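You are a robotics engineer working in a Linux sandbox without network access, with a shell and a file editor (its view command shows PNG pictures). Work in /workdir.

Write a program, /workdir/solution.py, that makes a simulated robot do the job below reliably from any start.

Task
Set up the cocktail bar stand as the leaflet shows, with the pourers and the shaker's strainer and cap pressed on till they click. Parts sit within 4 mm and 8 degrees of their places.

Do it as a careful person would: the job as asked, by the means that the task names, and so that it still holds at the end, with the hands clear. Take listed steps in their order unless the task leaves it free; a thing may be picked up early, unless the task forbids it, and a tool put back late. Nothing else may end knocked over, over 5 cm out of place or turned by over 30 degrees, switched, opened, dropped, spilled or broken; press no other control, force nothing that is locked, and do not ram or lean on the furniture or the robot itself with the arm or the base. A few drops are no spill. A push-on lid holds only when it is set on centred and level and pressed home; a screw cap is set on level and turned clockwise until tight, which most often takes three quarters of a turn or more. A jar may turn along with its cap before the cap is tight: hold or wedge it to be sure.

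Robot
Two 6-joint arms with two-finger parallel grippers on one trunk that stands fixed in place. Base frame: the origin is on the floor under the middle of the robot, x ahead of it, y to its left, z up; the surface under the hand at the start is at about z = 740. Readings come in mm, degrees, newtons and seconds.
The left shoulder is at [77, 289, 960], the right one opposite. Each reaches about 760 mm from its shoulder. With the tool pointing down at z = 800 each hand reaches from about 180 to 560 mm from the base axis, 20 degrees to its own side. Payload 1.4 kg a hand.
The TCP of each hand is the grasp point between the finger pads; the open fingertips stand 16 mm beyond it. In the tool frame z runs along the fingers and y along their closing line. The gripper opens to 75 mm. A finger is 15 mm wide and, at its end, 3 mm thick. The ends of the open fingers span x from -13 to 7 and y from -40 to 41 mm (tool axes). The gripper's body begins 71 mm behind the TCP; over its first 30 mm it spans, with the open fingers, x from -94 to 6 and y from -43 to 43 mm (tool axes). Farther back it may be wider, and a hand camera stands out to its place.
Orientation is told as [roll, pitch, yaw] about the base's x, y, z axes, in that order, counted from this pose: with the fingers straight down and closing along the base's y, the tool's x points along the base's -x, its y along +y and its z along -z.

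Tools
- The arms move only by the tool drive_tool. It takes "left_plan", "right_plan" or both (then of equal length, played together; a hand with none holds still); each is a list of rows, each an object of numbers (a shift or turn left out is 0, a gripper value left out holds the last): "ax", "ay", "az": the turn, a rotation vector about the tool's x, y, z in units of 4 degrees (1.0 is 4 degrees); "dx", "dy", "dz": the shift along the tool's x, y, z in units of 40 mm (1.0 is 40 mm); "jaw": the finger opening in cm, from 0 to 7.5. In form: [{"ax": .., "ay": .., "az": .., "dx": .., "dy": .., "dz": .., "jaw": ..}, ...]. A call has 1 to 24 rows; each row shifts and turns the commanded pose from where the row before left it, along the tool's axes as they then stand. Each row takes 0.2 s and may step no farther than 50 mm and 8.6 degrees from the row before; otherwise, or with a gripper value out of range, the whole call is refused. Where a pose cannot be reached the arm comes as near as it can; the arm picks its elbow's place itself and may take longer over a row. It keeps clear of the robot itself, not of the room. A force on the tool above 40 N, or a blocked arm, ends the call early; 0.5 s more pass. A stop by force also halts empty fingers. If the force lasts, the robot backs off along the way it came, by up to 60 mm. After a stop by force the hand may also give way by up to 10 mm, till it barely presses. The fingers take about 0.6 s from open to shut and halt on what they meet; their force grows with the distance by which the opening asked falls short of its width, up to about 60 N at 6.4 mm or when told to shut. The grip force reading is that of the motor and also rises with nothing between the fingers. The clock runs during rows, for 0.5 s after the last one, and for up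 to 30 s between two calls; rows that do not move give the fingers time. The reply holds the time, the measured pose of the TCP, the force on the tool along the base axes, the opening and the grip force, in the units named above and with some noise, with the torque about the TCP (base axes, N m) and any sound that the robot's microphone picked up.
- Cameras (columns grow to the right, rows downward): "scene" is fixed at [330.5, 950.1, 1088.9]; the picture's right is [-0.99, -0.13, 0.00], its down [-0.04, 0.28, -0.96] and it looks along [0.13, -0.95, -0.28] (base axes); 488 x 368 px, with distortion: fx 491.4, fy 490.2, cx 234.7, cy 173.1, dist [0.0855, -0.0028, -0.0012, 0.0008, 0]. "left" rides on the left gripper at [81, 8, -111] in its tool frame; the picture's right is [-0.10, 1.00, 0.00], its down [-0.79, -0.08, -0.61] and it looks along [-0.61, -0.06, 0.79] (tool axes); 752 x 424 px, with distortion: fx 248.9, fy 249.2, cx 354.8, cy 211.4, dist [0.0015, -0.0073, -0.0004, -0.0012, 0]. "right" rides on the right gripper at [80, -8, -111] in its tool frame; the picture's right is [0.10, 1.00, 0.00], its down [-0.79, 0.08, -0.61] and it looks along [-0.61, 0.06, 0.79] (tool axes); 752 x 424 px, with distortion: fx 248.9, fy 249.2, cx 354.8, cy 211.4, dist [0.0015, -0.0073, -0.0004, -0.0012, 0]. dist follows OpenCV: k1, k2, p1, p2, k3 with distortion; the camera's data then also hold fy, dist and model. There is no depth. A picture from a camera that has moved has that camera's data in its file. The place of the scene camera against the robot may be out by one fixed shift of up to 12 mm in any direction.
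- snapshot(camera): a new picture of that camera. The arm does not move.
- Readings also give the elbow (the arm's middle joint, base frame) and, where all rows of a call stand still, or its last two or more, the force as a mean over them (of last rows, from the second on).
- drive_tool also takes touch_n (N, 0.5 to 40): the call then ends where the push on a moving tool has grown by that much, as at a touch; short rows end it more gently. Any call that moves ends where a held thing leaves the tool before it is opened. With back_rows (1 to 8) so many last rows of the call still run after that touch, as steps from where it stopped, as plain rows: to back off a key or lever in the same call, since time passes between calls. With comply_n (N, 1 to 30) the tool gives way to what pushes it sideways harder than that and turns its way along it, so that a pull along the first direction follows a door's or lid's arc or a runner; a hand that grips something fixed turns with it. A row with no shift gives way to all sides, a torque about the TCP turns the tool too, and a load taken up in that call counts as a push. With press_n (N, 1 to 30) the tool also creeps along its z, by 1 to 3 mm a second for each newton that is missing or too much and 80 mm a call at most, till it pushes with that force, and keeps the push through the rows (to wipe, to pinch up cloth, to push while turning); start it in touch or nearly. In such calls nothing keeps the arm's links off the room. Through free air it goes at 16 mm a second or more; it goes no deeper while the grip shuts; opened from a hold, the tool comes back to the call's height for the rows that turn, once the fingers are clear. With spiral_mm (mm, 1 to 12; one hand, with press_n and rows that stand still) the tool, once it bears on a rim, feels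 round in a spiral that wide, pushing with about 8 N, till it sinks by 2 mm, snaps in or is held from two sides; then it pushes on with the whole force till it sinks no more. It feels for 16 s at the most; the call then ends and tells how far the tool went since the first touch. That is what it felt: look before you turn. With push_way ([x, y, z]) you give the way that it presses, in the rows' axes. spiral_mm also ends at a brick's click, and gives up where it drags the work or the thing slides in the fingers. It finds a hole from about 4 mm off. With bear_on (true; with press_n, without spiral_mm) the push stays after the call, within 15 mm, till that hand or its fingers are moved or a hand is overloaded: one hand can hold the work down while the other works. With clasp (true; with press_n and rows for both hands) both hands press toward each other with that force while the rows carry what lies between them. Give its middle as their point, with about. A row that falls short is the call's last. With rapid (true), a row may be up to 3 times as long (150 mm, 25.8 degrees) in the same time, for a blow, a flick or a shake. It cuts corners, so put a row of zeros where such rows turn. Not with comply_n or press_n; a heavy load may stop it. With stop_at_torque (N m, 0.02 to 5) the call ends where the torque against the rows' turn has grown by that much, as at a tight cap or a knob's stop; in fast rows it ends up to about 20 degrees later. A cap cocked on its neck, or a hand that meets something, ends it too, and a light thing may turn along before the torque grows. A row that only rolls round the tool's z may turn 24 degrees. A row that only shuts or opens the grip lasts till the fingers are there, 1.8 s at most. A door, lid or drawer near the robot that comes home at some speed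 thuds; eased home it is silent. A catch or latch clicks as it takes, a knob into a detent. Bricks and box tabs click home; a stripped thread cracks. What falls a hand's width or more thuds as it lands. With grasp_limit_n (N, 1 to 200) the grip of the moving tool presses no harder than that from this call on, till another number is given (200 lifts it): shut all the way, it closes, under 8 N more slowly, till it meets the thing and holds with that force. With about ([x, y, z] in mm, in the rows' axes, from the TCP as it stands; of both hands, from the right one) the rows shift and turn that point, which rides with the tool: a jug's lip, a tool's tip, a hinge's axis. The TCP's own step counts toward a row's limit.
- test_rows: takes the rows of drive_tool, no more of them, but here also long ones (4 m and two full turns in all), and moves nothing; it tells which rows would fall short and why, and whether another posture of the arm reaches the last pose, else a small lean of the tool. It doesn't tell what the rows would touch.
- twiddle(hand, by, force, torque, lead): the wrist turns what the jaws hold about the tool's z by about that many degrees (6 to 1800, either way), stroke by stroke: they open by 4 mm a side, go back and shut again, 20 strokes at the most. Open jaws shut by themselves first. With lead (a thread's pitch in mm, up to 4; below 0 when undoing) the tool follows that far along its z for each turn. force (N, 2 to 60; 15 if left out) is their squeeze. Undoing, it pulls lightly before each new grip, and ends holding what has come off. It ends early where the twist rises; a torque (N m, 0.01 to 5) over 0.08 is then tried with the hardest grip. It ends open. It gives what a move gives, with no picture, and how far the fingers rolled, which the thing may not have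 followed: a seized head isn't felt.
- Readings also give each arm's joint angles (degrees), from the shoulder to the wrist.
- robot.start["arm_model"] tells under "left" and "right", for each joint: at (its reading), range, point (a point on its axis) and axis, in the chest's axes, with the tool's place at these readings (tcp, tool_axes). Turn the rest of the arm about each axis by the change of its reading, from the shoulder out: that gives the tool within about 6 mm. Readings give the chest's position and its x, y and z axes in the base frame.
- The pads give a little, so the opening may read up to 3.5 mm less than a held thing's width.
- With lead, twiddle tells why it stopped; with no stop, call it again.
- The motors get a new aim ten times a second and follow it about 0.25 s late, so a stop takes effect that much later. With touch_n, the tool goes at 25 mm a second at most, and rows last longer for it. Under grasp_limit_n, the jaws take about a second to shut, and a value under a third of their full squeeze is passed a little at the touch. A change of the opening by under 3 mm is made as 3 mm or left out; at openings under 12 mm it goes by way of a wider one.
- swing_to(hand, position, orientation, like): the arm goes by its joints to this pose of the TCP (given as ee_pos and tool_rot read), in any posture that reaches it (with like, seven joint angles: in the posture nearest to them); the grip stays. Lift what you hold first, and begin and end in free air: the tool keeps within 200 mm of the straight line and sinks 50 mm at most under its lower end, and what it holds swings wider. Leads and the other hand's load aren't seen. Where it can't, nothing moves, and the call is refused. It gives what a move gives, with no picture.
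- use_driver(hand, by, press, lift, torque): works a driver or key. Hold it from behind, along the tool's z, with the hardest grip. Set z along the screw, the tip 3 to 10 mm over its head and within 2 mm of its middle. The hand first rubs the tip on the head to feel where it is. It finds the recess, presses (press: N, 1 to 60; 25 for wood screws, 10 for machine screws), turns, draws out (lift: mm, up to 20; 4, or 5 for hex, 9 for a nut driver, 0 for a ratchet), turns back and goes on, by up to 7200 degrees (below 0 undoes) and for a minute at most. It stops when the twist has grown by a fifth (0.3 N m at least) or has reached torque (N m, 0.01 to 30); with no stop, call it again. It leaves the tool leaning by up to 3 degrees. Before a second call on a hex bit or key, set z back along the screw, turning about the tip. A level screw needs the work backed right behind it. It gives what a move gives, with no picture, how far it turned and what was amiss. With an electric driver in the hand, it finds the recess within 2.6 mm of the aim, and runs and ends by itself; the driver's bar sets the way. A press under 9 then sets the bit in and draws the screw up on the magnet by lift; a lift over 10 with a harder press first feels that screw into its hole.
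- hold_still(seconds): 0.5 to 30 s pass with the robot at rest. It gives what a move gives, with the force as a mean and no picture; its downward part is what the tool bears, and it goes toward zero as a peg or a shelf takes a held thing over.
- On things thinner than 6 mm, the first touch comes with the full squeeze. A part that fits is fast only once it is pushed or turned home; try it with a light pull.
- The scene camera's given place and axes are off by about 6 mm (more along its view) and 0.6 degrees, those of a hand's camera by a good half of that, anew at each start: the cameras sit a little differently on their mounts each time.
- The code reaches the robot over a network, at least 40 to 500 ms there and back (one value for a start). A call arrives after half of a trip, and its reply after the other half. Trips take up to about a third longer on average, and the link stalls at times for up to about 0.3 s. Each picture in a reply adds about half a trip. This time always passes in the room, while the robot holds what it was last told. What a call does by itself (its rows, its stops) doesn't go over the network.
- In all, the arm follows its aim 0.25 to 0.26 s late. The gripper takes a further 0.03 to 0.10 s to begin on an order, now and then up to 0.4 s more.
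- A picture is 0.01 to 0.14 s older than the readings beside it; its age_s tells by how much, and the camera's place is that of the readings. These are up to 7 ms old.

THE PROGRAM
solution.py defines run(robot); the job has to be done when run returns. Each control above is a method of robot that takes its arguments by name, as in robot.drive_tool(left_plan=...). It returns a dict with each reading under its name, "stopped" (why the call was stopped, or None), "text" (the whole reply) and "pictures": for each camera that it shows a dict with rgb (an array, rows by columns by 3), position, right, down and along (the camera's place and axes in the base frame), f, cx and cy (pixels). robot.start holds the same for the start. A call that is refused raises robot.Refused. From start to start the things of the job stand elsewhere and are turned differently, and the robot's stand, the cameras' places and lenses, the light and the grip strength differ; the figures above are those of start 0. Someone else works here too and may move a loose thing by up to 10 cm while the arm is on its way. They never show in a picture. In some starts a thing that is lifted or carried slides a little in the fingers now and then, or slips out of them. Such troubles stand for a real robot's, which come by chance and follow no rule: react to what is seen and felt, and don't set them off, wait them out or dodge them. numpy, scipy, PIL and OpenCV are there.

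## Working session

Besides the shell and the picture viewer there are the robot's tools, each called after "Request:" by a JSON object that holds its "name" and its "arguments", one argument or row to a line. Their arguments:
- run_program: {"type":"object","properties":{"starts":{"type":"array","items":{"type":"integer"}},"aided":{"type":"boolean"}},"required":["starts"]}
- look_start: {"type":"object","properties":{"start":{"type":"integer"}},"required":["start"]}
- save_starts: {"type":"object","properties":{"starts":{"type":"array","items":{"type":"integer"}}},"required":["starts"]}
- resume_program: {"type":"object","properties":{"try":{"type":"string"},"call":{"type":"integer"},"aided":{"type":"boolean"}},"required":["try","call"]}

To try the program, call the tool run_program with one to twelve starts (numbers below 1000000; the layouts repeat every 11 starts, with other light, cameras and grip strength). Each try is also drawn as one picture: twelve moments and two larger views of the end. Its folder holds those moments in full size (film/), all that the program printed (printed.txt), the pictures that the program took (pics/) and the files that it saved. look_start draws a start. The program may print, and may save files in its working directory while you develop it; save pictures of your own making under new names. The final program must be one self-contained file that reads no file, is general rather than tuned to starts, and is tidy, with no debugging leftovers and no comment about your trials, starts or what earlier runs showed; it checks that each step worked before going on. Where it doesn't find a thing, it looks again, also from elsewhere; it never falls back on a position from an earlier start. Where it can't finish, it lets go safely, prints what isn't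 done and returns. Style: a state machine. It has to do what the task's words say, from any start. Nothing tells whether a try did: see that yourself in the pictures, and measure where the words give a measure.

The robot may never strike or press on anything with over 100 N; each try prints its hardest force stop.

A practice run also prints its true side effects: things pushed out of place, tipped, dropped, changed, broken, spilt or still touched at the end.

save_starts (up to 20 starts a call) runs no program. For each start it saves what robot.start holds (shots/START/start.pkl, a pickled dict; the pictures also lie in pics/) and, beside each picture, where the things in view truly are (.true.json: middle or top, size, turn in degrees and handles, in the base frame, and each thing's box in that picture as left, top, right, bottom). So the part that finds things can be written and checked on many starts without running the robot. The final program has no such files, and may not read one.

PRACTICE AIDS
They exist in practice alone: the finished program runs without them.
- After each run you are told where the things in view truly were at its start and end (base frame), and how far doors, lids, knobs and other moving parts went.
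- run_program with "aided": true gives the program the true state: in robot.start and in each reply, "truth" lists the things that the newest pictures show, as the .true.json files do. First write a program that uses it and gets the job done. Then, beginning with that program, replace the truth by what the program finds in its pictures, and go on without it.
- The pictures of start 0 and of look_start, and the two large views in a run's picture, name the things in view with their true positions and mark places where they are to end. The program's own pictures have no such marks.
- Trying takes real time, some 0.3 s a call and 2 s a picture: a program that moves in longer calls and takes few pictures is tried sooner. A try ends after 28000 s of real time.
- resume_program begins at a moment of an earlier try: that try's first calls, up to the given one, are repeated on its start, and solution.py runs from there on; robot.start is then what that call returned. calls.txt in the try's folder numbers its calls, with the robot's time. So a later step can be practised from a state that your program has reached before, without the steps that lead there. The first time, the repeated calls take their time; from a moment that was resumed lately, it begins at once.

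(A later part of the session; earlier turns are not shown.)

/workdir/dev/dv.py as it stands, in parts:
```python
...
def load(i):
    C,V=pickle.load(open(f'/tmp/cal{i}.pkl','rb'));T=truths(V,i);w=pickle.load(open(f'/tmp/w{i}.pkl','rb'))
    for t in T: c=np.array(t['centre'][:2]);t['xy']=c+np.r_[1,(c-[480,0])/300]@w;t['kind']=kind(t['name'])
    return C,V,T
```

```bash
cd /workdir/dev; cat src/e_find.py; cat t10.py; ls -la /tmp/r*.pkl
```

```text
# ---------------------------------------------------------------- finding the parts

CELL = 3


def view_weight(view, points):
    return view.shows(points) * np.minimum(300 / norm(points - view.eye), 1.3) ** 2


def floor_grid(area):
    """Points over ((x0, x1), (y0, y1)); x grows with the column and y with the row."""
    return np.mgrid[area[0][0]:area[0][1]:CELL, area[1][0]:area[1][1]:CELL, 0:1][..., 0].T.astype(np.float32)


def overhead(views, grid, wanted):
    """Maps of the grid, averaged over the views. `wanted` holds (level, colour); without colour it is the edges."""
    totals, weights = dict.fromkeys(wanted, 0.), {level: .3 for level, _ in wanted}
    for view in views:
        for level in weights:
            points = grid + np.float32(level * UP)
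            pixels, weight = view.project(points), np.float32(view_weight(view, points))[..., None]
            weights[level] = weights[level] + weight
            for colour in {colour for at, colour in wanted if at == level}:
                image = sample(view.likeness(colour), pixels) if colour else edge_field(sample(view.contrast(), pixels))
                totals[level, colour] = totals[level, colour] + weight * image
        view.cache.clear()
    return {key: total / weights[key[0]] for key, total in totals.items()}


def match_outline(field, points, ways):
    """How well level edges, given about their origin, fit an overhead edge map at each cell."""
    reach = int(np.abs(points[:, :2]).max() / CELL) + 2
    kernel = np.zeros((2 * reach + 1, 2 * reach + 1, 2), np.float32)
    column, row = (points[:, :2] / CELL).round().astype(int).T + reach
    np.add.at(kernel, (row, column), -doubled(ways) / len(points))
    return sum(cv2.filter2D(cv2.GaussianBlur(field[..., k], (0, 0), .6), -1, kernel[..., k]) for k in (0, 1))


def best_cell(grid, score_at, settings):
    """The x, y and setting with the highest score."""
    scores = np.array([score_at(setting) for setting in settings])
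    k, row, column = np.unravel_index(scores.argmax(), scores.shape)
    return *grid[row, column, :2], settings[k]


def place_board(board, grid, edges, weight, yaws):
    """The x, y and yaw with which a board, given at the origin, best fits an overhead edge map."""
    points, ways = board.edges(UP)
    return best_cell(grid, lambda yaw: weight * match_outline(edges, points @ turn(-yaw * UP), ways @ turn(-yaw * UP)), yaws)


def find_rack(views, stand):
    rack = Board(RACK_SIZE, RACK_HOLES)
    grid, level = floor_grid(((250, 800), (-700, 700))), TABLE + rack.thickness
    maps = overhead(views, grid, [(level, None), (level, 'pine')])
    pine = cv2.blur(maps[level, 'pine'], (25, 25)) * (stand.distance(grid + level * UP) > 35)
    return rack.put(*place_board(rack, grid, maps[level, None], pine ** .5, np.radians(np.arange(-60, 61, 1.5))))


def find_leaflet(views, stand):
    """The leaflet leans back behind the stand; its foot is where the table ends and paper begins."""
    grid = floor_grid(((stand.origin[0] + 50, 1000), (-700, 700)))
    paper = overhead(views, grid, [(TABLE, 'paper')])[TABLE, 'paper']
    patch = floor_grid(((-240, 241), (-240, 241)))

    def score_at(yaw):
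        back, left = np.moveaxis(patch @ turn(yaw * UP), -1, 0)[:2]
        inside = (back > 0) & (np.abs(left) < LEAFLET_SIZE[1] / 2)
        return cv2.filter2D(paper, -1, np.float32((2. * inside - 1) * (np.abs(back) < 20) * (np.abs(left) < 235)))

    x, y, yaw = best_cell(grid, score_at, np.radians(np.arange(-30, 31, 2)))
    leaflet = Board(LEAFLET_SIZE, {})
    leaflet.axes = turn(yaw * UP) @ turn([0, LEAFLET_LEAN - np.pi / 2, 0])
    leaflet.origin = [x, y, TABLE] + leaflet.axes[:, 0] * leaflet.half[0]
    return leaflet


def find_bystanders(views, stand):
    """The low round things near the table's two ends, each as a drum that covers it."""
    drums = []
    for side in (-1, 1):
        grid = floor_grid(((300, 800), sorted(stand.origin[1] + side * np.array([380, 680]))))
        edges = overhead(views, grid, [(TABLE + 18, None)])[TABLE + 18, None]
        out = heading(np.linspace(0, 2 * np.pi, 160, endpoint=False))
        x, y, radius = best_cell(grid, lambda radius: match_outline(edges, radius * out, np.cross(UP, out)), np.arange(44, 66, 2))
        drums.append(Body(Shape([(0, radius + 3), (30, radius + 3)]), [x, y, TABLE]))
    return drums


class Posture:
    """A way in which a kind of part may rest: on the table or in the rack, or else on top of `board`."""

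    def __init__(self, kind, lying, board=None, likelihood=1.):
        self.kind, self.board, self.floor = kind, board, board.origin[2] if board else TABLE if lying else kind.floor
        self.likelihood = 1. if lying == kind.lies and not board else likelihood
        self.slim = lying and kind.floor == RACK_FLOOR
        yaws = np.arange(0, 360 if lying else 1, 6 if self.slim else 15)
        self.bodies = [kind.resting(lying, self.floor, yaw) for yaw in np.radians(yaws)]
        self.levels = [round(z / 2) * 2 for z in self.bodies[0].at(kind.heights)[:, 2]]
        self.rim = 0 if lying else kind.rim
        self.lowest_seen = TABLE + RACK_SIZE[2] - 4 if self.floor == RACK_FLOOR else self.floor - 5

    def bodies_at(self, spot, boards):
        """The ways to rest at a spot. A slim part is swung about its head, so that it may be propped on a board's edge."""
        for body in self.bodies:
            body = body.moved(shift=spot)
            if self.slim:
                top = self.kind.heights[-1]
                head, heights = body.at(top), np.linspace(1, top - 12, 24)
                swings = turn(np.radians(np.arange(-16, 50, 2))[:, None] * unit(np.cross(UP, body.axis)))
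                points = head + (heights - top)[:, None] * (swings @ body.axis)[:, None]
                gaps = np.min([points[..., 2] - TABLE] + [board.distance(points) for board in boards], axis=0)
                clear = (gaps > body.shape.radius_at(heights) - 1.5).all(1)
                body = body.moved(swings[clear.argmax()], 0, head) if clear.any() else body
            yield body


def likely_spots(views, postures, area, solids):
    """For each posture the places where the views agree on the part's colour and on its rim."""
    grid, spots = floor_grid(area), {}
    wanted = [(level, posture.kind.colour) for posture in postures for level in posture.levels]
    maps = overhead(views, grid, wanted + [(posture.levels[-1], None) for posture in postures if posture.rim])
    for posture in postures:
        kind = posture.kind
        colour = np.mean([maps[level, kind.colour] for level in posture.levels], axis=0)
        score = cv2.GaussianBlur(colour, (0, 0), .3 + kind.shape.radius / 10)
        if posture.rim:
            out = heading(np.linspace(0, 2 * np.pi, 90, endpoint=False))
            score = (.3 + score) * match_outline(maps[posture.levels[-1], None], posture.rim * out, np.cross(UP, out))
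        else:
            score = score - .8 * cv2.GaussianBlur(colour, (0, 0), 3 + kind.shape.radius / 2)
        for solid in solids:
            score *= solid.distance(grid + (posture.lowest_seen + 17) * UP) > 5
        if posture.board:
            score *= posture.board.under(grid)
        peaks = (score == cv2.dilate(score, np.ones((9, 9)))) & (score > .02)
        spots[posture] = grid[peaks][np.argsort(-score[peaks])[:5 + 2 * kind.count]]
    return spots


def find_parts(views, postures, area, solids):
    """Candidates (score, kind, body), best first, from colour and outline in several views. A sure one scores 1."""
    trials = [(posture, body) for posture, spots in likely_spots(views, postures, area, solids).items()
              for spot in spots for body in posture.bodies_at(spot, [solid for solid in solids if isinstance(solid, Board)])]
    if not trials:
        return []
    shifts = np.mgrid[-8:8.1:2, -8:8.1:2, 0:1].reshape(3, -1).T
    closeness = np.array([view_weight(view, np.array([body.at(posture.kind.heights[-1]) for posture, body in trials]))
                          for view in views])
    closeness *= closeness >= np.sort(closeness, axis=0)[-min(6, len(views))]
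    totals, weights = np.zeros((len(trials), len(shifts))), np.full(len(trials), .4)
    for view, close in zip(views, closeness):
        for k in np.flatnonzero(close):
            posture, body = trials[k]
            kind, (points, ways) = posture.kind, body.edges(view.eye)
            seen = view.shows(points) & (points[:, 2] > posture.lowest_seen)
            if seen.sum() > 10:
                weight = close[k] * seen.mean()
                pixels = view.project(points[seen]) + (view.project(body.middle + shifts) - view.project(body.middle))[:, None]
                outline = dot(sample(view.edge_field(1.5), pixels), doubled(view.normals(points[seen], ways[seen]))).mean(1)
                colour = sample(view.likeness(kind.colour), view.project(body.at(kind.heights) + shifts[:, None])).mean((1, 2))
                totals[k] += weight * outline.clip(0) * (.3 + colour) / kind.sure
                weights[k] += weight
        view.cache.clear()
    return sorted(((score.max() * posture.likelihood, posture.kind, body.moved(shift=shifts[score.argmax()]))
                   for score, (posture, body) in zip(totals / weights[:, None], trials)), key=lambda found: -found[0])


def find_label(views, bottle, solids, trust=0.):
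    """The bottle, facing the way in which its side is paler than the glass above and below. `trust` is that in its old front."""
    angles = np.radians(np.arange(360))
    out = heading(angles) @ bottle.axes.T
    label, glass = (bottle.at(heights)[:, None] + bottle.shape.radius * out for heights in (LABEL_HEIGHTS, GLASS_HEIGHTS))
    votes, weights, points = 0., .05, label[::6]
    for view in views:
        weight = view_weight(view, points) * (dot(out, unit(view.eye - points)) - .2).clip(0) ** 2
        weight[weight > 0] *= ~hidden_by(solids, view.eye, points[weight > 0], 3)
        inside, outside = (np.log(sample(view.rgb, view.project(rows))[..., 2] / view.wood[2] + .05) for rows in (label, glass))
        votes += weight.min(0) * np.tanh(4 * (np.percentile(inside, 65, axis=0) - np.median(outside, axis=0) - .55))
        weights += weight.min(0)
    cover = np.tanh((LABEL_REACH - np.abs(wrap(angles[:, None] - angles))) / .05)
    score = cover @ (votes / weights) + .02 * np.cos(angles[:, None] - angles) @ (1 / (1 + weights)) + trust * np.cos(angles)
    return Body(bottle.shape, bottle.foot, bottle.axis, out[score.argmax()])


def fit_body(view, body, spread, pivot, hidden, blurs=(3, 2, 1.2)):
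    """Fit a part's outline in one view. Gives the body, what the view tells of its pose, and the share found."""
    def edges(rotation, shift):
        points, ways = body.moved(rotation, shift, pivot).edges(view.eye)
        good = view.shows(points)
        good[good] = ~hidden(points[good])
        return points[good], ways[good]

    twist, information, found = fit_edges(view, edges, pivot, spread, blurs)
    return body.twisted(twist, pivot), information, found


def spread_along(axes, turns, shifts):
    """A covariance of turn and shift, from their sizes along the columns of `axes`."""
    both = np.kron(np.eye(2), axes)
    return both @ np.diag(np.r_[turns, shifts] ** 2) @ both.T


def resting_spread(body, loose=1.):
    """How far a resting part may be from where it is thought to be."""
    turns = [.02 * loose, .02 * loose, .15] if body.lies else [.004, .004, .001] if body.shape.stands else [.03, .03, .001]
    return spread_along(np.eye(3), np.multiply(turns, loose), [4 * loose, 4 * loose, .7 * loose ** (1 + body.lies)])


def in_sight(view, points, solids):
    return view.shows(points) & ~hidden_by(solids, view.eye, points)


def sight(view, kind, body, solids, spread):
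    """A resting part in a close view: its body, the doubt that is left, and how well it shows (0 if it doesn't)."""
    pivot = body.at(kind.heights[-1])
    seen, information, _ = fit_body(view, body, spread, pivot, lambda points: hidden_by(solids, view.eye, points), (4, 3, 2, 1.2))
    points, ways = seen.edges(view.eye)
    good, shift = in_sight(view, points, solids), (seen.at(kind.heights[-1]) - pivot)[:2]
    if good.sum() < 8 or shift @ np.linalg.solve(spread[3:5, 3:5], shift) > 3.5 ** 2:
        say('    sight none', good.sum(), shift)  #dbg
        return body, spread, 0.
    outline = dot(sample(view.edge_field(1.2), view.project(points[good])), doubled(view.normals(points[good], ways[good])))
    score = outline.sum() / max(good.sum(), len(good) / 3)
    if kind.shape is STIRRER:
        # Any straight edge mimics the rod, so the ball has to show too.
        ball = norm(points[good] - seen.at(kind.heights[-1])) < 9
        score = min(score, outline[ball].sum() / max(ball.sum(), 8))
    score *= np.clip(view.colour_fill(seen, kind.colour, .4) / .4, 0, 1)
    say('    sight', seen.middle - body.middle, ang(seen.axes @ body.axes.T), round(score, 2), truth(kind, seen))  #dbg
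    keep(view, 'sight_' + kind.name, body=seen, was=body, solids=solids)  #dbg
    return seen, np.linalg.inv(np.linalg.inv(spread) + information), score * (score > .09)


def other_ways(body):
    """A fallen part may also lie farther along, or end for end."""
    along = body.shape.length * unit(body.axis * [1, 1, 0])
    return [body.moved(turn(angle * UP), share * along, body.middle) for angle in (0, np.pi) for share in (-.25, 0, .25)]


def confirm(views, kind, body, solids):
    """Fit a part in each view, within what the ones before allow. Gives how well they show it (0 unless two do) and its body."""
    def fit(order, loose):
        now, spread, scores = body, resting_spread(body, loose), []
        for view in order:
            seen, left, score = sight(view, kind, now, solids, spread)
            if score:
                now, spread = seen, left + np.diag([.004] * 3 + [2., 2., 1.5]) ** 2
                scores.append(score)
        return sum(scores) * (len(scores) > 1), now

    return max((fit(views[k:] + views[:k], loose) for k in range(max(len(views), 1)) for loose in (1, 2)), key=lambda fit: fit[0])
"""in-hand refit variants against truth"""
from harness import *
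import mock,glob,re
sol.say=lambda *a:0;sol.keep=lambda *a,**k:0
def variants(w,part,held,view):
    arm=[a for a in w.arms if a.side==view.side][0];solids=w.solids(part)
    own,(tcp,axes)=from_hand(arm,view),arm.calibration.tool(arm.side,view.joints)
    masked=copy.copy(own);masked.free,masked.cache=view.free,{}
    hidden=lambda p:behind_hand(view.opening,own.eye,p)|hidden_by(solids,view.eye,tcp+p@axes.T)
    def fit(start,spread):
        body,_,found=fit_body(own,start,spread,PADS,hidden)
        return found*(.15+max(masked.colour_fill(body,part.kind.colour,1),0)),body
    S=lambda t,s:spread_along(np.eye(3),[.015,t,.015],[s,.5,s])
    out={'old':fit(held,S(.02,1.8)),'tight':fit(held,S(.02,.6))}
    for a in (-.3,-.2,-.1,0,.1,.2,.3): out[a]=fit(held.moved(turn([0,a,0]),0,PADS),S(.04,.6))
    return {k:(s,b.carried(tcp,axes)) for k,(s,b) in out.items()},held.carried(tcp,axes)
res=[]
for run in sys.argv[2:]:
    R=proxy(mock.Fake(0));cps=sorted(int(os.path.basename(f)[:-4]) for f in glob.glob(f'/workdir/runs/{run}/cps/*.pkl'));at=None
    for f in sorted(glob.glob(f'/workdir/runs/{run}/views/*_held_*.pkl')+glob.glob(f'/workdir/runs/{run}/views/*_try_*.pkl'),key=lambda f:int(os.path.basename(f).split('_')[0])):
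        _,tag,k=os.path.basename(f)[:-4].split('_');v=undump(f);n=max(c for c in cps if c<=v.call)
        if n!=at:
            job,_=resume(R,run,n);at=n;w=job.world
        ps=[p for p in w.parts if p.kind.name==k and not p.seat]
        if not ps: continue
        o,was=variants(w,ps[0],v.was,v)
        T=[t for t in v.truth or [] if tkind(t['name'])==k]
        if not T: continue
        t=min(T,key=lambda t:norm(np.array(t['centre'])-was.middle))
        if norm(np.array(t['centre'])-was.middle)>40: continue
        f_=lambda b:(np.degrees(np.arccos(b.axis[2])),np.array(t['centre'])-b.middle)
        res.append((run,v.call,tag,k,t['tilt'],f_(was),{a:(s,*f_(b)) for a,(s,b) in o.items()}))
pickle.dump(res,open(sys.argv[1],'wb'));print(len(res))
-rw-r--r-- 1 agent agent 333840 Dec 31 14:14 /tmp/r2.pkl
```

```bash
cd /workdir/dev; cat src/f_move.py; cat x7.py; cat x13.py
```

```text
# ---------------------------------------------------------------- driving an arm

class Trouble(Exception):
    """A step went wrong in a way that a fresh look and a new try may mend."""


class OutOfReach(Trouble):
    """The arm cannot get there."""


class Blocked(OutOfReach):
    """The hand has met something that was not known to be there."""


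class Arm:
    """One arm, driven by its joints: `aim` is what the motors are told, `read` is where they have got to."""

    STIFFNESS = np.array([80., 80., 80., 10., 10., 10.])
    SLIP = np.radians([.08, .15, .2, .15, .1, .1])

    def __init__(self, robot, side, calibration):
        self.robot, self.side, self.calibration = robot, side, calibration
        self.clicks = self.rows = 0
        self.take(robot.start)
        self.aim = self.read
        # Each joint trails its aim by a bias, plus its friction in the way it last moved. Both are learnt.
        self.trail = np.radians([(0, .3), (-.3, 1.3), (-.2, .5), (0, .7), (0, .7), (0, .5)])
        self.trail_doubt = np.radians([.1, .4, .25, .25, .2, .2])[:, None, None] ** 2 * np.eye(2)

    def listen(self, reply):
        self.clicks += any(sound in str(reply.get('heard')) for sound in ('snap', 'click'))
        return reply

    def take(self, reply):
        self.reply, self.opening = self.listen(reply), reply[f'{self.side}_width']
        azimuth, shoulder, _, elbow, pitch, swing, roll = np.radians(reply[f'{self.side}_joint angles'])
        mirror = -SIGN[self.side]
        self.read = np.array([mirror * azimuth, shoulder, elbow, pitch, mirror * (np.pi / 2 - swing), mirror * roll])
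        self.sharpen(reply[f'{self.side}_ee_pos'], read_axes(reply[f'{self.side}_tool_rot']), np.zeros(3), .0005)

    def sharpen(self, place, axes, point, doubt):
        """Readings are rounded; the told place of a point of the tool, with the tool's axes, sharpens the joints'."""
        noise = np.array([.04] * 3 + [.0005] * 3)
        tcp, now, _ = forward(self.side, self.read)
        misfit = np.r_[place - tcp - now @ point, turn_of(axes @ now.T)] / noise
        slope = self.jacobian(point) / noise[:, None]
        self.read = self.read + np.linalg.solve(slope.T @ slope + np.eye(6) / doubt ** 2, slope.T @ misfit)

    def tool(self, read):
        return self.calibration.tool(self.side, self.calibration.flexed(self.side, read))

    def joints_for(self, tcp, axes):
        return self.calibration.joints_for(self.side, tcp, axes)

    @property
    def pose(self):
        return self.calibration.tool(self.side, self.calibration.flexed(self.side, self.read, self.aim - self.read))

    def look(self):
        picture = self.listen(self.robot.snapshot(camera=self.side))['pictures'][self.side]
        place, axes = self.calibration.told_mount[self.side]
        self.sharpen(picture['position'], picture_axes(picture) @ axes.T, place, .001)
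        view = View(picture, self.side, self.calibration.flexed(self.side, self.read, self.aim - self.read), self.opening)
        self.calibration.pose_view(view)
        view.mask_hand(*self.calibration.mount[self.side])
        view.learn_wood()
        return view

    def rest(self):
        """Make the present reading the aim. The aim is only reckoned from the rows, so it drifts, and a stop loses it."""
        tcp, axes, _ = forward(self.side, self.read)
        aim = self.read
        self.take(self.robot.swing_to(hand=self.side, position=tcp.tolist(), like=self.reply[f'{self.side}_joint angles'],
                                      orientation=Rotation.from_matrix(axes @ FINGERS_DOWN).as_euler('xyz', True).tolist()))
        self.aim, self.rows = aim, 0

    def regain(self, path):
        """Rest after a call that ended early. Hard by the robot's own body that is refused, so first go back along the path."""
        for _ in range(4):
            try:
                return self.rest()
            except self.robot.Refused:
                self.aim, back = self.read, path[max(norm(path - self.read).argmin() - 1, 0)]
                self.play(self.rows_for([back])[:24])
                self.aim = back

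    def paced(self, path, step):
        """The path cut into rows of at most `step` mm, and of as much turn as suits that."""
        tcp, axes, _ = forward(self.side, path)
        lengths = np.maximum(norm(np.diff(tcp, axis=0)), 330 * norm(turn_of(axes[:-1].transpose(0, 2, 1) @ axes[1:])))
        along = np.r_[0, np.cumsum(lengths + 1e-6)]
        marks = np.linspace(0, along[-1], int(along[-1] / step) + 2)[1:]
        return np.column_stack([np.interp(marks, along, joint) for joint in path.T])

    def rows_for(self, aims):
        aims = np.vstack([self.aim, *(self.paced(np.array(pair), 44) for pair in zip([self.aim, *aims], aims))])
        tcp, axes, _ = forward(self.side, aims)
        back = axes[:-1].transpose(0, 2, 1)
        steps = np.c_[apply(back, np.diff(tcp, axis=0)) / 40, np.degrees(turn_of(back @ axes[1:])) / 4]
        return [dict(zip(('dx', 'dy', 'dz', 'ax', 'ay', 'az'), step)) for step in steps.tolist()]

    def play(self, rows):
        self.rows += len(rows)
        self.take(self.robot.drive_tool(**{f'{self.side}_plan': rows}))

    def drive(self, aims, jaw=None):
        """Play one row for each aim. The fingers close to `jaw` at the start, or open to it at the end."""
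        opens = int(jaw is not None and jaw > self.opening + 2)
        if opens and len(aims) > 1:
            aims = [*aims, aims[-1]]
        rows = self.rows_for(aims)
        if jaw is not None:
            rows[-opens]['jaw'] = float(np.clip(jaw, 0, 75)) / 10
        for first in range(0, len(rows), 24):
            self.play(rows[first:first + 24])
            why = self.reply['stopped']
            if why or any('reach' in key for key in self.reply):
                self.regain(np.vstack([self.aim, aims]))
                raise Trouble(why) if why else OutOfReach(f'the {self.side} arm fell short')
        self.aim = aims[-1]

    def relax(self):
        """Stop pushing on whatever the tool touches."""
        self.drive([self.read + self.trail[:, 0]])

    def place_of(self, point):
        tcp, axes = self.pose
        return tcp + axes @ point

    def set_jaw(self, opening):
        self.drive([self.aim], opening)

    def with_friction(self, path):
        """The aims that make the joints follow `path`, and the way in which each joint moved last."""
        bias, friction = self.trail.T
        way, aims = np.clip((self.aim - self.read - bias) / friction, -1, 1), []
        for before, now in zip([self.read, *path], path):
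            way = np.clip(way + (now - before) / .002, -1, 1)
            aims.append(now + bias + way * friction)
        return aims, way

    def learn_friction(self, way, moved):
        for k in np.flatnonzero(moved & (np.abs(way) == 1)):
            row, doubt = np.array([1., way[k]]), self.trail_doubt[k] + np.diag([.001, .0005]) ** 2
            gain = doubt @ row / (row @ doubt @ row + .005 ** 2)
            self.trail[k] += gain * np.clip(self.aim[k] - self.read[k] - row @ self.trail[k], -.012, .012)
            self.trail_doubt[k] = doubt - np.outer(gain, row @ doubt)
        self.trail[:, 1] = self.trail[:, 1].clip(.003, .045)

    def follow(self, corners, step, jaw=None, free=True):
        """Go by the joints through the corners, easing into each. `free` says that nothing will be touched."""
        path, before = [], self.read
        for start, end in zip([self.read, *corners], corners):
            rows = self.paced(start + np.linspace(0, 1, 20)[:, None] * (end - start), step)
            path += [*rows[:-1], end + .25 * (np.vstack([start, rows])[-2] - end), end]
        self.trace(np.array(path), jaw, free)

    def loading(self, force, point):
        """How far the aims must lie beyond the joints for `point` of the tool to push with `force`."""
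        return force @ self.jacobian(point)[:3] / 1000 / self.STIFFNESS

    def trace(self, path, jaw=None, free=True, load=0.):
        if not joint_room(path).min() > min(-1, joint_room(self.read) - 1):
            raise OutOfReach(f'a move is out of the {self.side} arm\'s reach')
        aims, way = self.with_friction(path)
        aims = np.array(aims) + load
        before = np.vstack([self.read, path])[max(len(path) - 4, 0)]
        self.drive(aims, jaw)
        if free:
            self.learn_friction(way, way * (self.read - before) > .01)

    def line(self, tcp, axes, step, pivot=np.zeros(3)):
        """Readings along a straight move of `pivot`, a point in the tool's frame."""
        start, start_axes = self.tool(self.read)
        rotation = turn_of(axes @ start_axes.T)
        first, last = start + start_axes @ pivot, tcp + axes @ pivot
        share = np.linspace(0, 1, int(max(norm(last - first), 200 * norm(rotation)) / step) + 2)[1:, None]
        axes = turn(share * rotation) @ start_axes
        return self.joints_for(first + share * (last - first) - axes @ pivot, axes)

    def slide(self, tcp, axes, step, free=True, pivot=np.zeros(3)):
        self.trace(self.line(tcp, axes, step, pivot), free=free)

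    def feel_down(self, tcp, axes):
        """Go down to a pose in short stretches, so that the hand never comes to lean hard on something unforeseen."""
        path = self.line(tcp, axes, 5)
        for stretch in np.array_split(path, (len(path) + 3) // 4):
            self.trace(stretch, free=False)
            lag = self.tool(self.read)[0] - self.tool(stretch[-1])[0]
            say('    lag', lag)  #dbg
            if lag[2] > 7 and norm(lag) > 12:
                self.relax()
                self.lift(15, 5)
                raise Blocked('the hand has met something')

    def lift(self, height, step=8):
        """Go straight up, as far as the arm reaches."""
        tcp, axes = self.tool(self.read)
        path = self.line(tcp + max(height, 1) * UP, axes, step)
        path = path[np.minimum.accumulate(joint_room(path)) > -1]
        if len(path):
            with contextlib.suppress(OutOfReach):
                self.trace(path, free=False)

    def dip(self, point, depth):
        """Lower a point of the tool by the shoulder alone, so that no other joint slips."""
        bias, friction = self.trail[1]
        start = max(self.aim[1], self.read[1] + bias + .6 * friction)
        aims = np.tile(self.aim, (7, 1))
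        aims[:, 1] = np.linspace(start, max(start, self.read[1] + bias + friction) - depth / self.jacobian(point)[2, 1], len(aims))
        self.drive(aims)

    def sink(self, point, level, stride=4.):
        """Lower a point of the tool to a level, or until it rests on something."""
        stalls, height = 0, self.place_of(point)[2]
        while stalls < 2 and height > level + .8:
            depth, before = min(height - level, stride), height
            self.dip(point, depth)
            height = self.place_of(point)[2]
            stalls = stalls + 1 if before - height < .3 * depth else 0

    def line_up(self, tcp, axes, point, height, within, tries, step=2):
        """Bring `point` of the tool to where a dip by `height` takes it to its place in this pose. Gives what settle gives."""
        fall = self.jacobian(point)[:3, 1]
        tcp = tcp + height * fall / fall[2]
        if norm(tcp + axes @ point - self.place_of(point)) > 4:
            self.slide(tcp, axes, step, free=False, pivot=point)
        return self.settle(tcp, axes, point, within, tries, fall)

    def jacobian(self, point):
        """How a point of the tool shifts (mm) and the tool turns with each joint."""
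        tcp, axes, _ = forward(self.side, self.read + 1e-5 * np.eye(7, 6))
        place = tcp + axes @ point
        return np.c_[place[:6] - place[6], turn_of(axes[:6] @ axes[6].T)].T / 1e-5

    def settle(self, tcp, axes, point, within, tries, fall=-UP):
        """Nudge the joints until `point` of the tool is where this pose has it. Gives what is left, in tolerances.

        Sideways errors count as they will be once the point has gone on along `fall` to its proper height.
        """
        weights, (bias, friction) = np.eye(6), self.trail.T
        weights[:2, 2] = -fall[:2] / fall[2]
        weights /= np.array(within)[:, None]
        for count in range(tries + 1):
            now, now_axes = self.pose
            error = weights @ np.r_[tcp + axes @ point - now - now_axes @ point, turn_of(axes @ now_axes.T)]
            blocked = (np.abs(self.aim - self.read - bias) > friction + .03).any()
            if norm(error) < 1 or count == tries or blocked:
                return norm(error)
            slope = weights @ self.jacobian(point)
            # Few joints should move, since each one that does may slip too far.
            choices = []
            for moving in np.mgrid[(slice(2),) * 6].reshape(6, -1).T[1:]:
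                used = slope * moving
                change = np.linalg.solve(used.T @ used + np.eye(6) / .03 ** 2, used.T @ error)
                choices.append((norm(error - used @ change) ** 2 + ((used * self.SLIP) ** 2).sum(), change))
            change = min(choices, key=lambda choice: choice[0])[1]
            way, lag = np.sign(change), self.aim - self.read - bias
            push = np.maximum(way * lag, .85 * friction) + np.maximum(.8 * np.abs(change), .6 * self.SLIP)
            self.drive([self.read + bias + np.where(way, way * push, .8 * lag)])
from harness import *
import harness
ONLY=None
def run(robot,only=None,res=None,cap=2200):
    R=proxy(robot);job=Job(R);state=job.survey
    if res: job,state=resume(R,*res)
    if only:
        for k in STEPS: job.setbacks[k]=0 if any(k.startswith(o) for o in only) else job.PATIENCE
    t0=time.process_time()
    while state and R.n<cap:
        if state.__name__ in('plan','search','recover','finish'): mark(R,job,state)
        else: print(f'[{R.n} {R.clock:.0f}s] {state.__name__}')
        try: state=state()
        except (Trouble,robot.Refused) as e:
            print('TROUBLE',end=' ');state=job.note(e)
        except Exception as e:
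            print('CRASH',traceback.format_exc()[-900:]);state=job.note(e)
    import resource;print('cpu',round(time.process_time()-t0),'mem',resource.getrusage(0).ru_maxrss//1000)
    harness.summary(R,job)
"""full job with forced drops"""
from harness import *
import harness,x7,random
ORANGE={0:(461,346),1:(596,350),5:(570,417),7:(357,-38),8:(317,124),9:(453,463),10:(367,387)}
DROPS={7:['jar','pick 1','tin'],10:['orange','cap','pick 2'],9:['green pourer','strainer','jigger'],5:['red','muddler','pick 3'],2:['stirrer','orange pourer','tin'],3:['cap','muddler','jar','pick 4']}
def layout(robot):
    import json,glob
    T={t['name']:np.array(t['centre']) for t in robot.start['truth'] if 'bottle' in t['name'] or 'jar' in t['name']}
    def d(i):
        U={t['name']:np.array(t['centre']) for t in pickle.load(open('/workdir/dev/lay.pkl','rb'))[i]};return np.mean([norm(T[k]-U[k]) for k in T if k in U])
    return min(range(11),key=d)
def run(robot):
    i=layout(robot);todo=list(DROPS.get(i,[]));print('layout',i,todo)
    go=Job.go_over;trace=Arm.trace;armed=[]
    def go_over(job,cost,spot,spin):
        if job.step.name in todo and np.isfinite(cost): todo.remove(job.step.name);armed.append(job)
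        return go(job,cost,spot,spin)
    def tr(arm,path,*a,**k):
        if not armed: return trace(arm,path,*a,**k)
        job=armed.pop();n=max(1,int(len(path)*random.uniform(.1,1)));trace(arm,path[:n],*a,**k)
        print('DROP',job.step.name,job.grip.held.carried(*arm.pose).foot);arm.set_jaw(min(75,job.grip.width+14));arm.drive([arm.aim]*2);arm.set_jaw(0)
        raise Trouble('forced drop')
    Job.go_over=go_over;Arm.trace=tr
    x7.run(robot,cap=2800)
```

```bash
cd /workdir/dev; sed -i 's/n=max(c for c in cps if c<=v.call)/n=max((c for c in cps if c<=v.call),default=cps[0])/' t10.py
cat > t11.py <<'E'
import pickle,numpy as np,sys,collections
np.set_printoptions(precision=1,suppress=True)
R=[r for f in sys.argv[1:] for r in pickle.load(open(f,'rb'))]
print(collections.Counter(r[0] for r in R))
print(R[0])
E
./py t11.py /tmp/r2.pkl; ls /workdir/runs | tail -12; cat src/c_view.py | sed -n 1,174p | grep -n "def " 
```

```text
Counter({'044_start118': 96, '044_start120': 53, '044_start115': 50, '044_start116': 50, '044_start119': 47, '044_start117': 43})
('044_start115', 85, 'held', 'orange', 2, (np.float64(1.7546233380865415), array([3.5, 9.6, 1.2])), {'old': (np.float64(0.2887025250739521), np.float64(1.551202072285482), array([3.9, 9.4, 2.2])), 'tight': (np.float64(0.2602046237030056), np.float64(1.807079646002325), array([3.9, 9.5, 1.9])), -0.3: (np.float64(0.17838564650592378), np.float64(12.244253409737857), array([5. , 7.9, 1.2])), -0.2: (np.float64(0.199639904454445), np.float64(8.145345601872872), array([4.5, 8.3, 1.5])), -0.1: (np.float64(0.26794068892892364), np.float64(2.421138951776203), array([4. , 8.9, 1.9])), 0: (np.float64(0.23878055139122603), np.float64(1.9825597964678474), array([3.9, 9.5, 1.8])), 0.1: (np.float64(0.22570932417583126), np.float64(4.44780228738027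), array([ 3.5, 10.2,  1.3])), 0.2: (np.float64(0.19319770045991805), np.float64(9.095152182448825), array([ 2.6, 11.1,  1.3])), 0.3: (np.float64(0.13623195543560696), np.float64(15.03874470569866), array([ 2.1, 11.5,  1.6]))})
043_start32
044_start110
044_start111
044_start112
044_start113
044_start114
044_start115
044_start116
044_start117
044_start118
044_start119
044_start120
9:def sample(image, pixels):
16:def edge_field(contrast, faint=.035):
27:    def __init__(self, picture, side, joints, opening):
36:    def like(self, rgb):
42:    def pixels(self, local):
51:    def project(self, points):
54:    def mask_hand(self, mount_place, mount_axes):
62:    def shows(self, points):
68:    def learn_wood(self):
76:    def contrast(self):
82:    def likeness(self, colour):
92:    def colour_fill(self, body, colour, against):
103:    def edge_field(self, blur):
110:    def normals(self, points, ways):
114:    def motion(self, points, pivot):
120:def doubled(normals):
125:def search_edges(view, points, ways, pivot, spread, blurs):
140:def refine_edges(view, points, ways, pivot, spread, start, widths=(1.6, 1.1, .8, .6, .5, .5)):
161:def fit_edges(view, edges, pivot, spread, blurs=(), rounds=2):
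```

```bash
cd /workdir/dev; (time ./py t10.py /tmp/r1.pkl 044_start110 044_start111 044_start112 044_start113 044_start114 ) > /tmp/t10.log 2>&1 &
cd /workdir/dev; cat > t11.py <<'E'
import pickle,numpy as np,sys,collections
np.set_printoptions(precision=1,suppress=True)
R=[r for f in sys.argv[1:] for r in pickle.load(open(f,'rb'))]
for r in R:
    run,call,tag,k,tilt,was,V=r
    best=max((a for a in V if not isinstance(a,str)),key=lambda a:V[a][0])
    ratio=V[best][0]/V['tight'][0]
    if tag=='try' and (ratio>1.15 or abs(tilt-V['old'][1])>4):
        print(run[4:],call,tag,k,'true',tilt,'was %.0f'%was[0],'| old %.2f %.0f'%V['old'][:2],V['old'][2],'| tight %.2f %.0f'%V['tight'][:2],'| swing',best,'%.2f %.0f'%V[best][:2],V[best][2])
E
./py t11.py /tmp/r2.pkl; sed -n 120,174p src/c_view.py
```

```text
start115 143 try green true 1 was 0 | old 0.19 1 [7.  6.3 1.3] | tight 0.13 1 | swing -0.1 0.19 5 [6.1 7.6 1.3]
start115 188 try red true 0 was 1 | old 0.18 0 [6.8 7.9 1.9] | tight 0.14 1 | swing 0.2 0.17 11 [5.2 9.7 3. ]
start115 190 try red true 0 was 0 | old 0.19 1 [7.4 7.  0.9] | tight 0.16 0 | swing -0.1 0.21 6 [6.6 8.1 1.2]
start115 356 try pourer true 4 was 0 | old 0.25 1 [6.4 7.8 0.4] | tight 0.25 1 | swing 0.1 0.29 4 [6.5 8.  0.6]
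start115 358 try pourer true 5 was 0 | old 0.28 0 [ 7.2  7.1 -0.4] | tight 0.27 0 | swing 0 0.27 0 [ 7.2  7.  -0.4]
start115 855 try muddler true 4 was 4 | old 0.14 3 [13.9 10.7  1.5] | tight 0.13 3 | swing -0.2 0.20 7 [5.5 6.4 0.9]
start116 293 try pourer true 5 was 1 | old 0.21 1 [ 2.9 -7.6  0.6] | tight 0.21 1 | swing 0 0.22 1 [ 2.8 -7.4  0.6]
start116 295 try pourer true 5 was 1 | old 0.22 1 [ 3.5 -7.2  1.2] | tight 0.23 1 | swing 0 0.22 1 [ 3.3 -6.9  1.1]
start116 507 try pourer true 0 was 1 | old 0.31 1 [ 1.2 -6.4  1.5] | tight 0.10 1 | swing 0.1 0.31 6 [ 1.4 -6.2  0.5]
start116 892 try muddler true 2 was 1 | old 0.20 2 [ 5.6 -4.   0.8] | tight 0.20 2 | swing -0.1 0.24 6 [-1.2 -6.7  0.2]
start117 274 try pourer true 5 was 0 | old 0.21 0 [ 3.9 -2.9  0.3] | tight 0.21 0 | swing 0 0.21 0 [ 3.8 -3.   0.3]
start117 849 try muddler true 4 was 3 | old 0.12 2 [9.1 2.7 1.3] | tight 0.12 2 | swing -0.1 0.16 4 [4.  0.6 1.1]
start118 181 try green true 2 was 0 | old 0.20 0 [4.6 2.  1.3] | tight 0.16 0 | swing -0.3 0.20 16 [ 5.2  1.1 -0. ]
start118 487 try pourer true 8 was 1 | old 0.06 1 [11.5 -0.7  1.2] | tight 0.09 1 | swing 0.3 0.12 21 [ 8.3  1.  -0.3]
start118 822 try jigger true 9 was 1 | old 0.08 2 [ 1.3  5.5 -1.8] | tight 0.06 1 | swing 0.1 0.17 8 [3.7 3.9 1.3]
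start118 852 try jigger true 12 was 0 | old 0.06 1 [-2.8  8.2 -0.2] | tight 0.12 1 | swing 0 0.12 2 [-2.8  7.9  5.9]
start118 867 try jigger true 9 was 2 | old 0.07 2 [-4.6 10.1 -0.7] | tight 0.06 3 | swing 0.1 0.09 6 [-1.   8.9  1.2]
start118 883 try jigger true 8 was 2 | old 0.06 2 [-3.8  8.5  0.6] | tight 0.05 2 | swing 0.1 0.08 6 [-2.2  7.8  0.5]
start118 904 try jigger true 12 was 0 | old 0.05 1 [-7.  11.4  2.9] | tight 0.07 0 | swing 0 0.10 4 [-6.8 11.8  6.1]
start118 921 try jigger true 14 was 0 | old 0.05 0 [-10.8  12.5   2.3] | tight 0.06 0 | swing 0.3 0.09 16 [-5.   9.9  8.6]
start118 933 try jigger true 11 was 3 | old 0.06 2 [-10.6  11.4   1.7] | tight 0.05 2 | swing 0.1 0.09 5 [-9.4 10.8  1.8]
start118 956 try jigger true 13 was 1 | old 0.09 1 [-12.9  11.   21.8] | tight 0.08 1 | swing 0.1 0.09 1 [-11.9  10.6  19.1]
start118 958 try jigger true 15 was 1 | old 0.09 1 [-12.5  10.3  22.3] | tight 0.08 1 | swing -0.1 0.11 4 [-15.   12.3  20.2]
start118 973 try jigger true 14 was 2 | old 0.08 3 [-17.6  13.6   8.5] | tight 0.06 3 | swing -0.1 0.07 12 [-21.2  15.4  11. ]
start118 986 try jigger true 22 was 3 | old 0.09 2 [-18.6  16.1  21.2] | tight 0.07 2 | swing -0.1 0.09 2 [-18.5  16.1  21.5]
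start118 988 try jigger true 27 was 2 | old 0.08 2 [-19.4  16.5  21.7] | tight 0.08 2 | swing 0 0.08 2 [-19.6  16.6  21.9]
start118 1083 try jigger true 14 was 0 | old 0.04 0 [-2.6  3.4 -4.4] | tight 0.03 1 | swing 0.3 0.05 19 [ 2.1  9.4 -0.4]
start118 1100 try jigger true 11 was 2 | old 0.04 1 [-0.3  0.9  3.8] | tight 0.05 1 | swing 0.2 0.06 9 [1.7 4.  6.5]
start118 1113 try jigger true 13 was 0 | old 0.08 1 [1.3 0.3 4.5] | tight 0.08 1 | swing 0.3 0.09 19 [6.  8.4 1.5]
start118 1115 try jigger true 13 was 1 | old 0.10 1 [2.  0.9 5.5] | tight 0.09 1 | swing -0.1 0.12 6 [-0.  -1.8  4.3]
start119 214 try red true 1 was 1 | old 0.15 1 [-0.   1.   2.5] | tight 0.12 1 | swing -0.1 0.14 7 [0.8 0.1 5.7]
start119 252 try pourer true 1 was 1 | old 0.15 1 [ 3.4 -2.6 -0.2] | tight 0.14 2 | swing 0.1 0.20 6 [ 3.6 -2.6  0.5]
start119 254 try pourer true 1 was 0 | old 0.21 0 [ 3.  -3.5 -0.4] | tight 0.21 0 | swing 0.1 0.26 5 [ 3.3 -3.3  0.3]
start119 390 try pourer true 5 was 1 | old 0.23 1 [ 2.4 -3.6 -0.6] | tight 0.22 1 | swing 0 0.22 1 [ 2.7 -3.5 -0.5]
start119 748 try jigger true 6 was 1 | old 0.07 1 [ 6.2 -3.7  2.3] | tight 0.06 1 | swing -0.1 0.16 5 [ 4.4 -3.   0.4]
start119 1012 try muddler true 4 was 2 | old 0.17 2 [ 8.2 -1.9  1.2] | tight 0.16 2 | swing -0.1 0.21 5 [ 2.4 -3.   0.9]
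start120 320 try pourer true 1 was 1 | old 0.21 1 [ 1.  -1.3  1.8] | tight 0.21 1 | swing 0.1 0.25 5 [ 0.5 -1.   2.1]
start120 546 try pourer true 1 was 0 | old 0.14 1 [ 3.3 -1.3  1. ] | tight 0.13 1 | swing 0.1 0.23 5 [ 3.6 -1.1  1.8]
start120 548 try pourer true 1 was 1 | old 0.16 1 [ 3.7 -2.9 -0. ] | tight 0.16 1 | swing 0.1 0.20 3 [ 3.6 -3.   0.4]
def doubled(normals):
    x, y = normals[..., 0], normals[..., 1]
    return np.stack([x * x - y * y, 2 * x * y], -1)


def search_edges(view, points, ways, pivot, spread, blurs):
    """The turn and shift, drawn from the covariance `spread`, that best lays the edges on the picture's."""
    pixels, motion = view.project(points), view.motion(points, pivot)
    wanted = doubled(view.normals(points, ways))
    mean, now = np.zeros(6), spread
    for k, blur in enumerate(blurs):
        twists = RNG.multivariate_normal(mean, now, 400 if k else 1200, method='eigh')
        moved = pixels + (twists @ motion.reshape(-1, 6).T).reshape(len(twists), -1, 2)
        score = np.einsum('tpc,pc->t', sample(view.edge_field(blur), moved), wanted)
        best = twists[np.argsort(-score)[:12]]
        mean = best[:4].mean(0)
        now = np.cov(best.T) + spread * .1 ** (1 + .5 * k)
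    return mean


def refine_edges(view, points, ways, pivot, spread, start, widths=(1.6, 1.1, .8, .6, .5, .5)):
    """Fit edges to a fraction of a pixel. Gives the twist, what the picture tells of it, and the share found."""
    normals = view.normals(points, ways)
    slope = np.einsum('pc,pck->pk', normals, view.motion(points, pivot))
    offsets = np.arange(-6, 6.1, .5)
    lines = sample(view.contrast(), view.project(points)[:, None] + offsets[:, None] * normals[:, None])
    strength = norm(lines[:, 2:] - lines[:, :-2]) / (lines[..., 0].mean(1, keepdims=True) + .3)
    before, here, after = strength[:, :-2], strength[:, 1:-1], strength[:, 2:]
    places = offsets[2:-2] + .25 * (before - after) / np.minimum(before - 2 * here + after, -1e-6)
    peaks = np.where((here > before) & (here >= after), here ** 2 / (here ** 2 + .04 ** 2), 0)
    prior, twist = np.linalg.inv(spread), np.zeros(6)
    for width in widths:
        pull = peaks / (1 + ((places - (slope @ twist)[:, None]) / width) ** 2) ** 2
        nearest = pull.argmax(1)[:, None]
        weight, target = np.take_along_axis(pull, nearest, 1), np.take_along_axis(places, nearest, 1)
        weighted = slope * weight / (EDGE_NOISE * width / widths[-1]) ** 2
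        information = weighted.T @ slope
        twist = np.linalg.solve(information + prior, (weighted.T @ target)[:, 0] - prior @ start)
    return twist, information, float(weight.mean())


def fit_edges(view, edges, pivot, spread, blurs=(), rounds=2):
    """Fit a rigid thing. `edges(rotation, shift)` gives its visible edges after that move about `pivot`."""
    twist, information, found = np.zeros(6), np.zeros((6, 6)), 0.
    stages = [blurs[:3], blurs[3:]] if len(blurs) > 3 else [blurs] * bool(blurs)
    for k, stage in enumerate(stages + [None] * rounds):
        points, ways = edges(turn(twist[:3]), twist[3:])
        if len(points) < 8:
            return np.zeros(6), np.zeros((6, 6)), 0.
        if stage:
            step = search_edges(view, points, ways, pivot + twist[3:], spread * .1 ** k, stage)
        else:
            step, information, found = refine_edges(view, points, ways, pivot + twist[3:], spread, twist)
        twist = np.r_[turn_of(turn(step[:3]) @ turn(twist[:3])), twist[3:] + step[3:]]
    return twist, information, found/workdir/dev/t11.py:7: RuntimeWarning: invalid value encountered in scalar divide
  ratio=V[best][0]/V['tight'][0]
```

```bash
cd /workdir/runs/044_start118; n=$(grep -n "^jigger cost" printed.txt | head -1 | cut -d: -f1); sed -n "$n,+75p" printed.txt | grep -v "lag \|sight " | cut -c1-170; echo ------; cd ../044_start114;  n=$(grep -n "^jigger cost" printed.txt | head -1 | cut -d: -f1); sed -n "$n,+75p" printed.txt | grep -v "lag \|sight " | cut -c1-170
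```

```text
jigger cost 3.3 left axis [-0.6 -0.  -0.8] at [483.3 482.5 763. ]
[792 1499s] approach
[798 1513s] grasp
  at grip [-2.4 -1.2 -0.1] [-0.5  0.6 -0. ]
  closed 40.7 42.0
[806 1525s] lift
    in hand 0.165
   held [-1.1  0.6 -0.4] [-0.5  0.4  0.4] T[3, 5, 3] z[760.0, 812.0] tilt1 yaw-28.0
[808 1526s] carry
  put cost 1.2 [453.7 -29.6 760. ] [0. 0. 1.]
[810 1538s] insert
    in hand 0.127
   held [ 0.2  1.3 -1.2] [-1.   1.6  0.8] T[4, 1, 2] z[786.0, 839.0] tilt4 yaw-56.0
    stand [-0.1  2.9 -1.4] 0.32
  touch way 1 [-7.8  2.2  2.3]
    in hand 0.143
   held [ 0.4  0.5 -0.7] [-0.6  0.1  0.5] T[5, 4, 1] z[767.0, 819.0] tilt2 yaw-55.0
    stand [-1.1  0.3  0.6] 0.27
    follow stand False 0.29 0.27 [-1.2  0.3  0. ] 0.0
    foot [ 0.3  0.3 -3.2] [-2.0, 2.0, 5.2]
[820 1554s] lower
    in hand 0.069
   held [-1.9 -1.3 -3.2] [ 0.7 -0.1 -0.5] T[2, 5, -2] z[761.0, 820.0] tilt9 yaw-55.0
    stand [-1.6  0.4  0.6] 0.28
    follow stand False 0.29 0.29 [-1.4  0.4  0. ] -0.1
    foot [ 6.8 -3.7 -2.7] [1.4, 1.0, 5.6]
[822 1556s] withdraw
[824 1560s] insert
    in hand 0.083
   held [ 1.  -0.5  1.2] [ 0.3 -0.2 -0.2] T[2, 4, -1] z[773.0, 833.0] tilt10 yaw-54.0
    stand [-0.6  2.9 -1.6] 0.29
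    follow stand False 0.28 0.27 [-1.2  3.6  0. ] -0.8
  touch way -1 [-1.4 -0.8  6.9]
[835 1574s] withdraw
[837 1577s] insert
    in hand 0.065
  SLID 1.66 [-0.8 -0.5  5.9]
   held [-0.7 -0.1  5.9] [ 0.1 -0.7 -0.1] T[-2, 6, 8] z[773.0, 840.0] tilt20 yaw-55.0
    stand [-0.5  2.8 -1.4] 0.29
    follow stand False 0.28 0.28 [-1.2  2.9  0. ] 0.1
  touch way 1 [-5.1  1.  -0.7]
    in hand 0.059
   held [-5.6 -0.2 -4.5] [-0.   0.7  0.1] T[-3, 9, -1] z[768.0, 828.0] tilt12 yaw-53.0
    stand [-0.7  0.1 -0.1] 0.28
    follow stand False 0.28 0.28 [-0.9  0.1  0. ] 0.0
    foot [-0.2 -1.   4.3] [-2.6, 2.5, 6.1]
[852 1600s] withdraw
[854 1604s] insert
    in hand 0.067
   held [-1.8  0.4 -2.1] [-0.2  0.7  0.1] T[-3, 8, 1] z[780.0, 840.0] tilt13 yaw-53.0
    stand [-1.   2.1 -1.7] 0.3
  touch way -1 [ 0.9 -2.3  3.3]
    in hand 0.074
   held [-1.   0.   0.6] [ 0.1 -0.2 -0.2] T[-4, 10, -1] z[766.0, 824.0] tilt9 yaw-53.0
    stand [-2.1  0.1  0.1] 0.27
    follow stand False 0.27 0.26 [-1.1  0.5  0. ] -1.0
    foot [10.9 -2.4  0.8] [4.4, -2.4, 1.7]
[867 1620s] withdraw
[869 1624s] insert
    in hand 0.068
   held [ 1.6  0.4 -1. ] [-0.2  1.3  0. ] T[-3, 7, 1] z[777.0, 835.0] tilt10 yaw-53.0
    stand [-1.   2.1 -1.9] 0.29
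    follow stand False 0.29 0.26 [-1.6  2.6  0. ] -0.9
  touch way -1 [ 0.7 -1.8  3.7]
    in hand 0.067
   held [-1.2 -0.4  0.6] [ 0.4 -0.3 -0.3] T[-5, 9, -1] z[768.0, 825.0] tilt8 yaw-53.0
    stand [-2.   0.5  0.3] 0.3
    foot [11.4 -2.3  2.3] [3.3, -2.2, 1.7]
[883 1643s] withdraw
[885 1646s] insert
    in hand 0.069
   held [-0.3  0.2 -0. ] [-0.1  0.2  0. ] T[-3, 7, 2] z[778.0, 836.0] tilt9 yaw-53.0
------
jigger cost 3.5 left axis [-0.6 -0.  -0.8] at [531.7 356.9 763.3]
[640 1256s] approach
[645 1265s] grasp
  at grip [ 1.2 -0.6 -1.5] [-0.3 -0.1  0.1]
  closed 40.2 42.0
[651 1274s] lift
    in hand 0.156
   held [-0.6  0.  -0.1] [ 0.1  0.  -0.1] T[4, -2, 2] z[755.0, 806.0] tilt1 yaw171.0
[653 1276s] carry
  put cost 1.1 [404.2  25.  760. ] [0. 0. 1.]
[656 1288s] insert
    in hand 0.158
   held [-0.1 -0.5  0.3] [ 0.2 -0.3 -0.1] T[4, -1, 2] z[787.0, 838.0] tilt0 yaw151.0
    stand [ 0.1  0.5 -0.2] 0.31
  touch way 1 [-6.   2.4  1. ]
    in hand 0.148
   held [ 0.  -0.1 -0.3] [ 0.  -0.1 -0. ] T[4, 0, 1] z[768.0, 819.0] tilt0 yaw151.0
    stand [-0.  -0.4  0.3] 0.3
    follow stand False 0.31 0.31 [ 0.1 -0.3  0. ] -0.0
    foot [ 0.6  0.7 -3.1] [-3.0, 1.6, 6.6]
[665 1303s] lower
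    in hand 0.073
   held [-3.9 -1.1 -4.2] [ 0.6  0.8 -0.5] T[0, 2, -4] z[759.0, 815.0] tilt7 yaw152.0
    stand [ 0.6 -0.9  1. ] 0.31
    foot [ 5.6 -3.9 -4.4] [-1.5, 0.0, 7.2]
[667 1305s] withdraw
[669 1309s] insert
    in hand 0.072
   held [ 3.  -0.6  2.9] [ 0.3 -0.4 -0.2] T[0, 2, -1] z[776.0, 832.0] tilt7 yaw152.0
    stand [-0.4  0.8 -0.9] 0.32
  touch way 0 [-1.4  2.7  5. ]
[677 1320s] withdraw
[679 1322s] insert
    in hand 0.066
  SLID 1.4 [3.6 0.1 5.8]
   held [ 0.2 -0.3  4.9] [ 0.2 -0.7 -0.2] T[-1, 3, 7] z[778.0, 840.0] tilt13 yaw153.0
    stand [-0.2 -0.1 -1.2] 0.33
  touch way 1 [-9.5  1.8 -0.4]
    in hand 0.06
   held [-1.3  0.4 -0. ] [-0.3  0.2  0.3] T[-3, 4, 4] z[769.0, 826.0] tilt9 yaw153.0
    stand [ 0.3 -0.8  0. ] 0.29
    follow stand False 0.29 0.28 [ 0.1 -0.7  0. ] 0.1
    foot [-1.6  0.3 -2.2] [-3.8, 2.0, 7.1]
[688 1338s] withdraw
[690 1342s] insert
    in hand 0.06
  SLID 1.69 [4.3 0.3 5.7]
   held [ 2.4 -0.5  2.3] [ 0.5 -0.2 -0.4] T[-3, 2, 7] z[782.0, 840.0] tilt10 yaw153.0
    stand [-0.1  1.5 -1.1] 0.31
  touch way -1 [-0.2 -0.7 -3.7]
    in hand 0.064
   held [-4.1 -0.8 -3.5] [ 0.4  0.4 -0.3] T[-4, 5, 1] z[759.0, 815.0] tilt8 yaw153.0
    stand [ 0.5  0.  -0.6] 0.32
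    foot [ 8.1 -2.8 -8.3] [5.0, -2.6, -1.8]
[702 1361s] lower
    in hand 0.088
   held [-3.5 -0.6 -2.3] [ 0.3 -0.5 -0.2] T[-4, 6, -4] z[759.0, 815.0] tilt7 yaw153.0
    stand [ 0.1 -0.4  0.5] 0.32
    foot [ 7.5 -6.5 -4.5] [0.6, -0.2, 5.6]
[704 1363s] withdraw
[706 1366s] insert
    in hand 0.067
   held [4.5 0.5 2.3] [-0.5  0.2  0.4] T[-3, 3, 0] z[776.0, 831.0] tilt8 yaw153.0
    stand [-0.   1.3 -1.3] 0.3
  touch way -1 [ 0.7 -3.2  4.2]
    in hand 0.086
   held [ 0.1  0.2 -0. ] [-0.2  0.2  0.2] T[-3, 5, -2] z[768.0, 823.0] tilt7 yaw153.0
    stand [ 0.7  0.1 -0. ] 0.31
    foot [ 9.2 -2.3  1.9] [3.2, -2.2, 2.3]
[717 1382s] withdraw
[719 1385s] insert
    in hand 0.077
```

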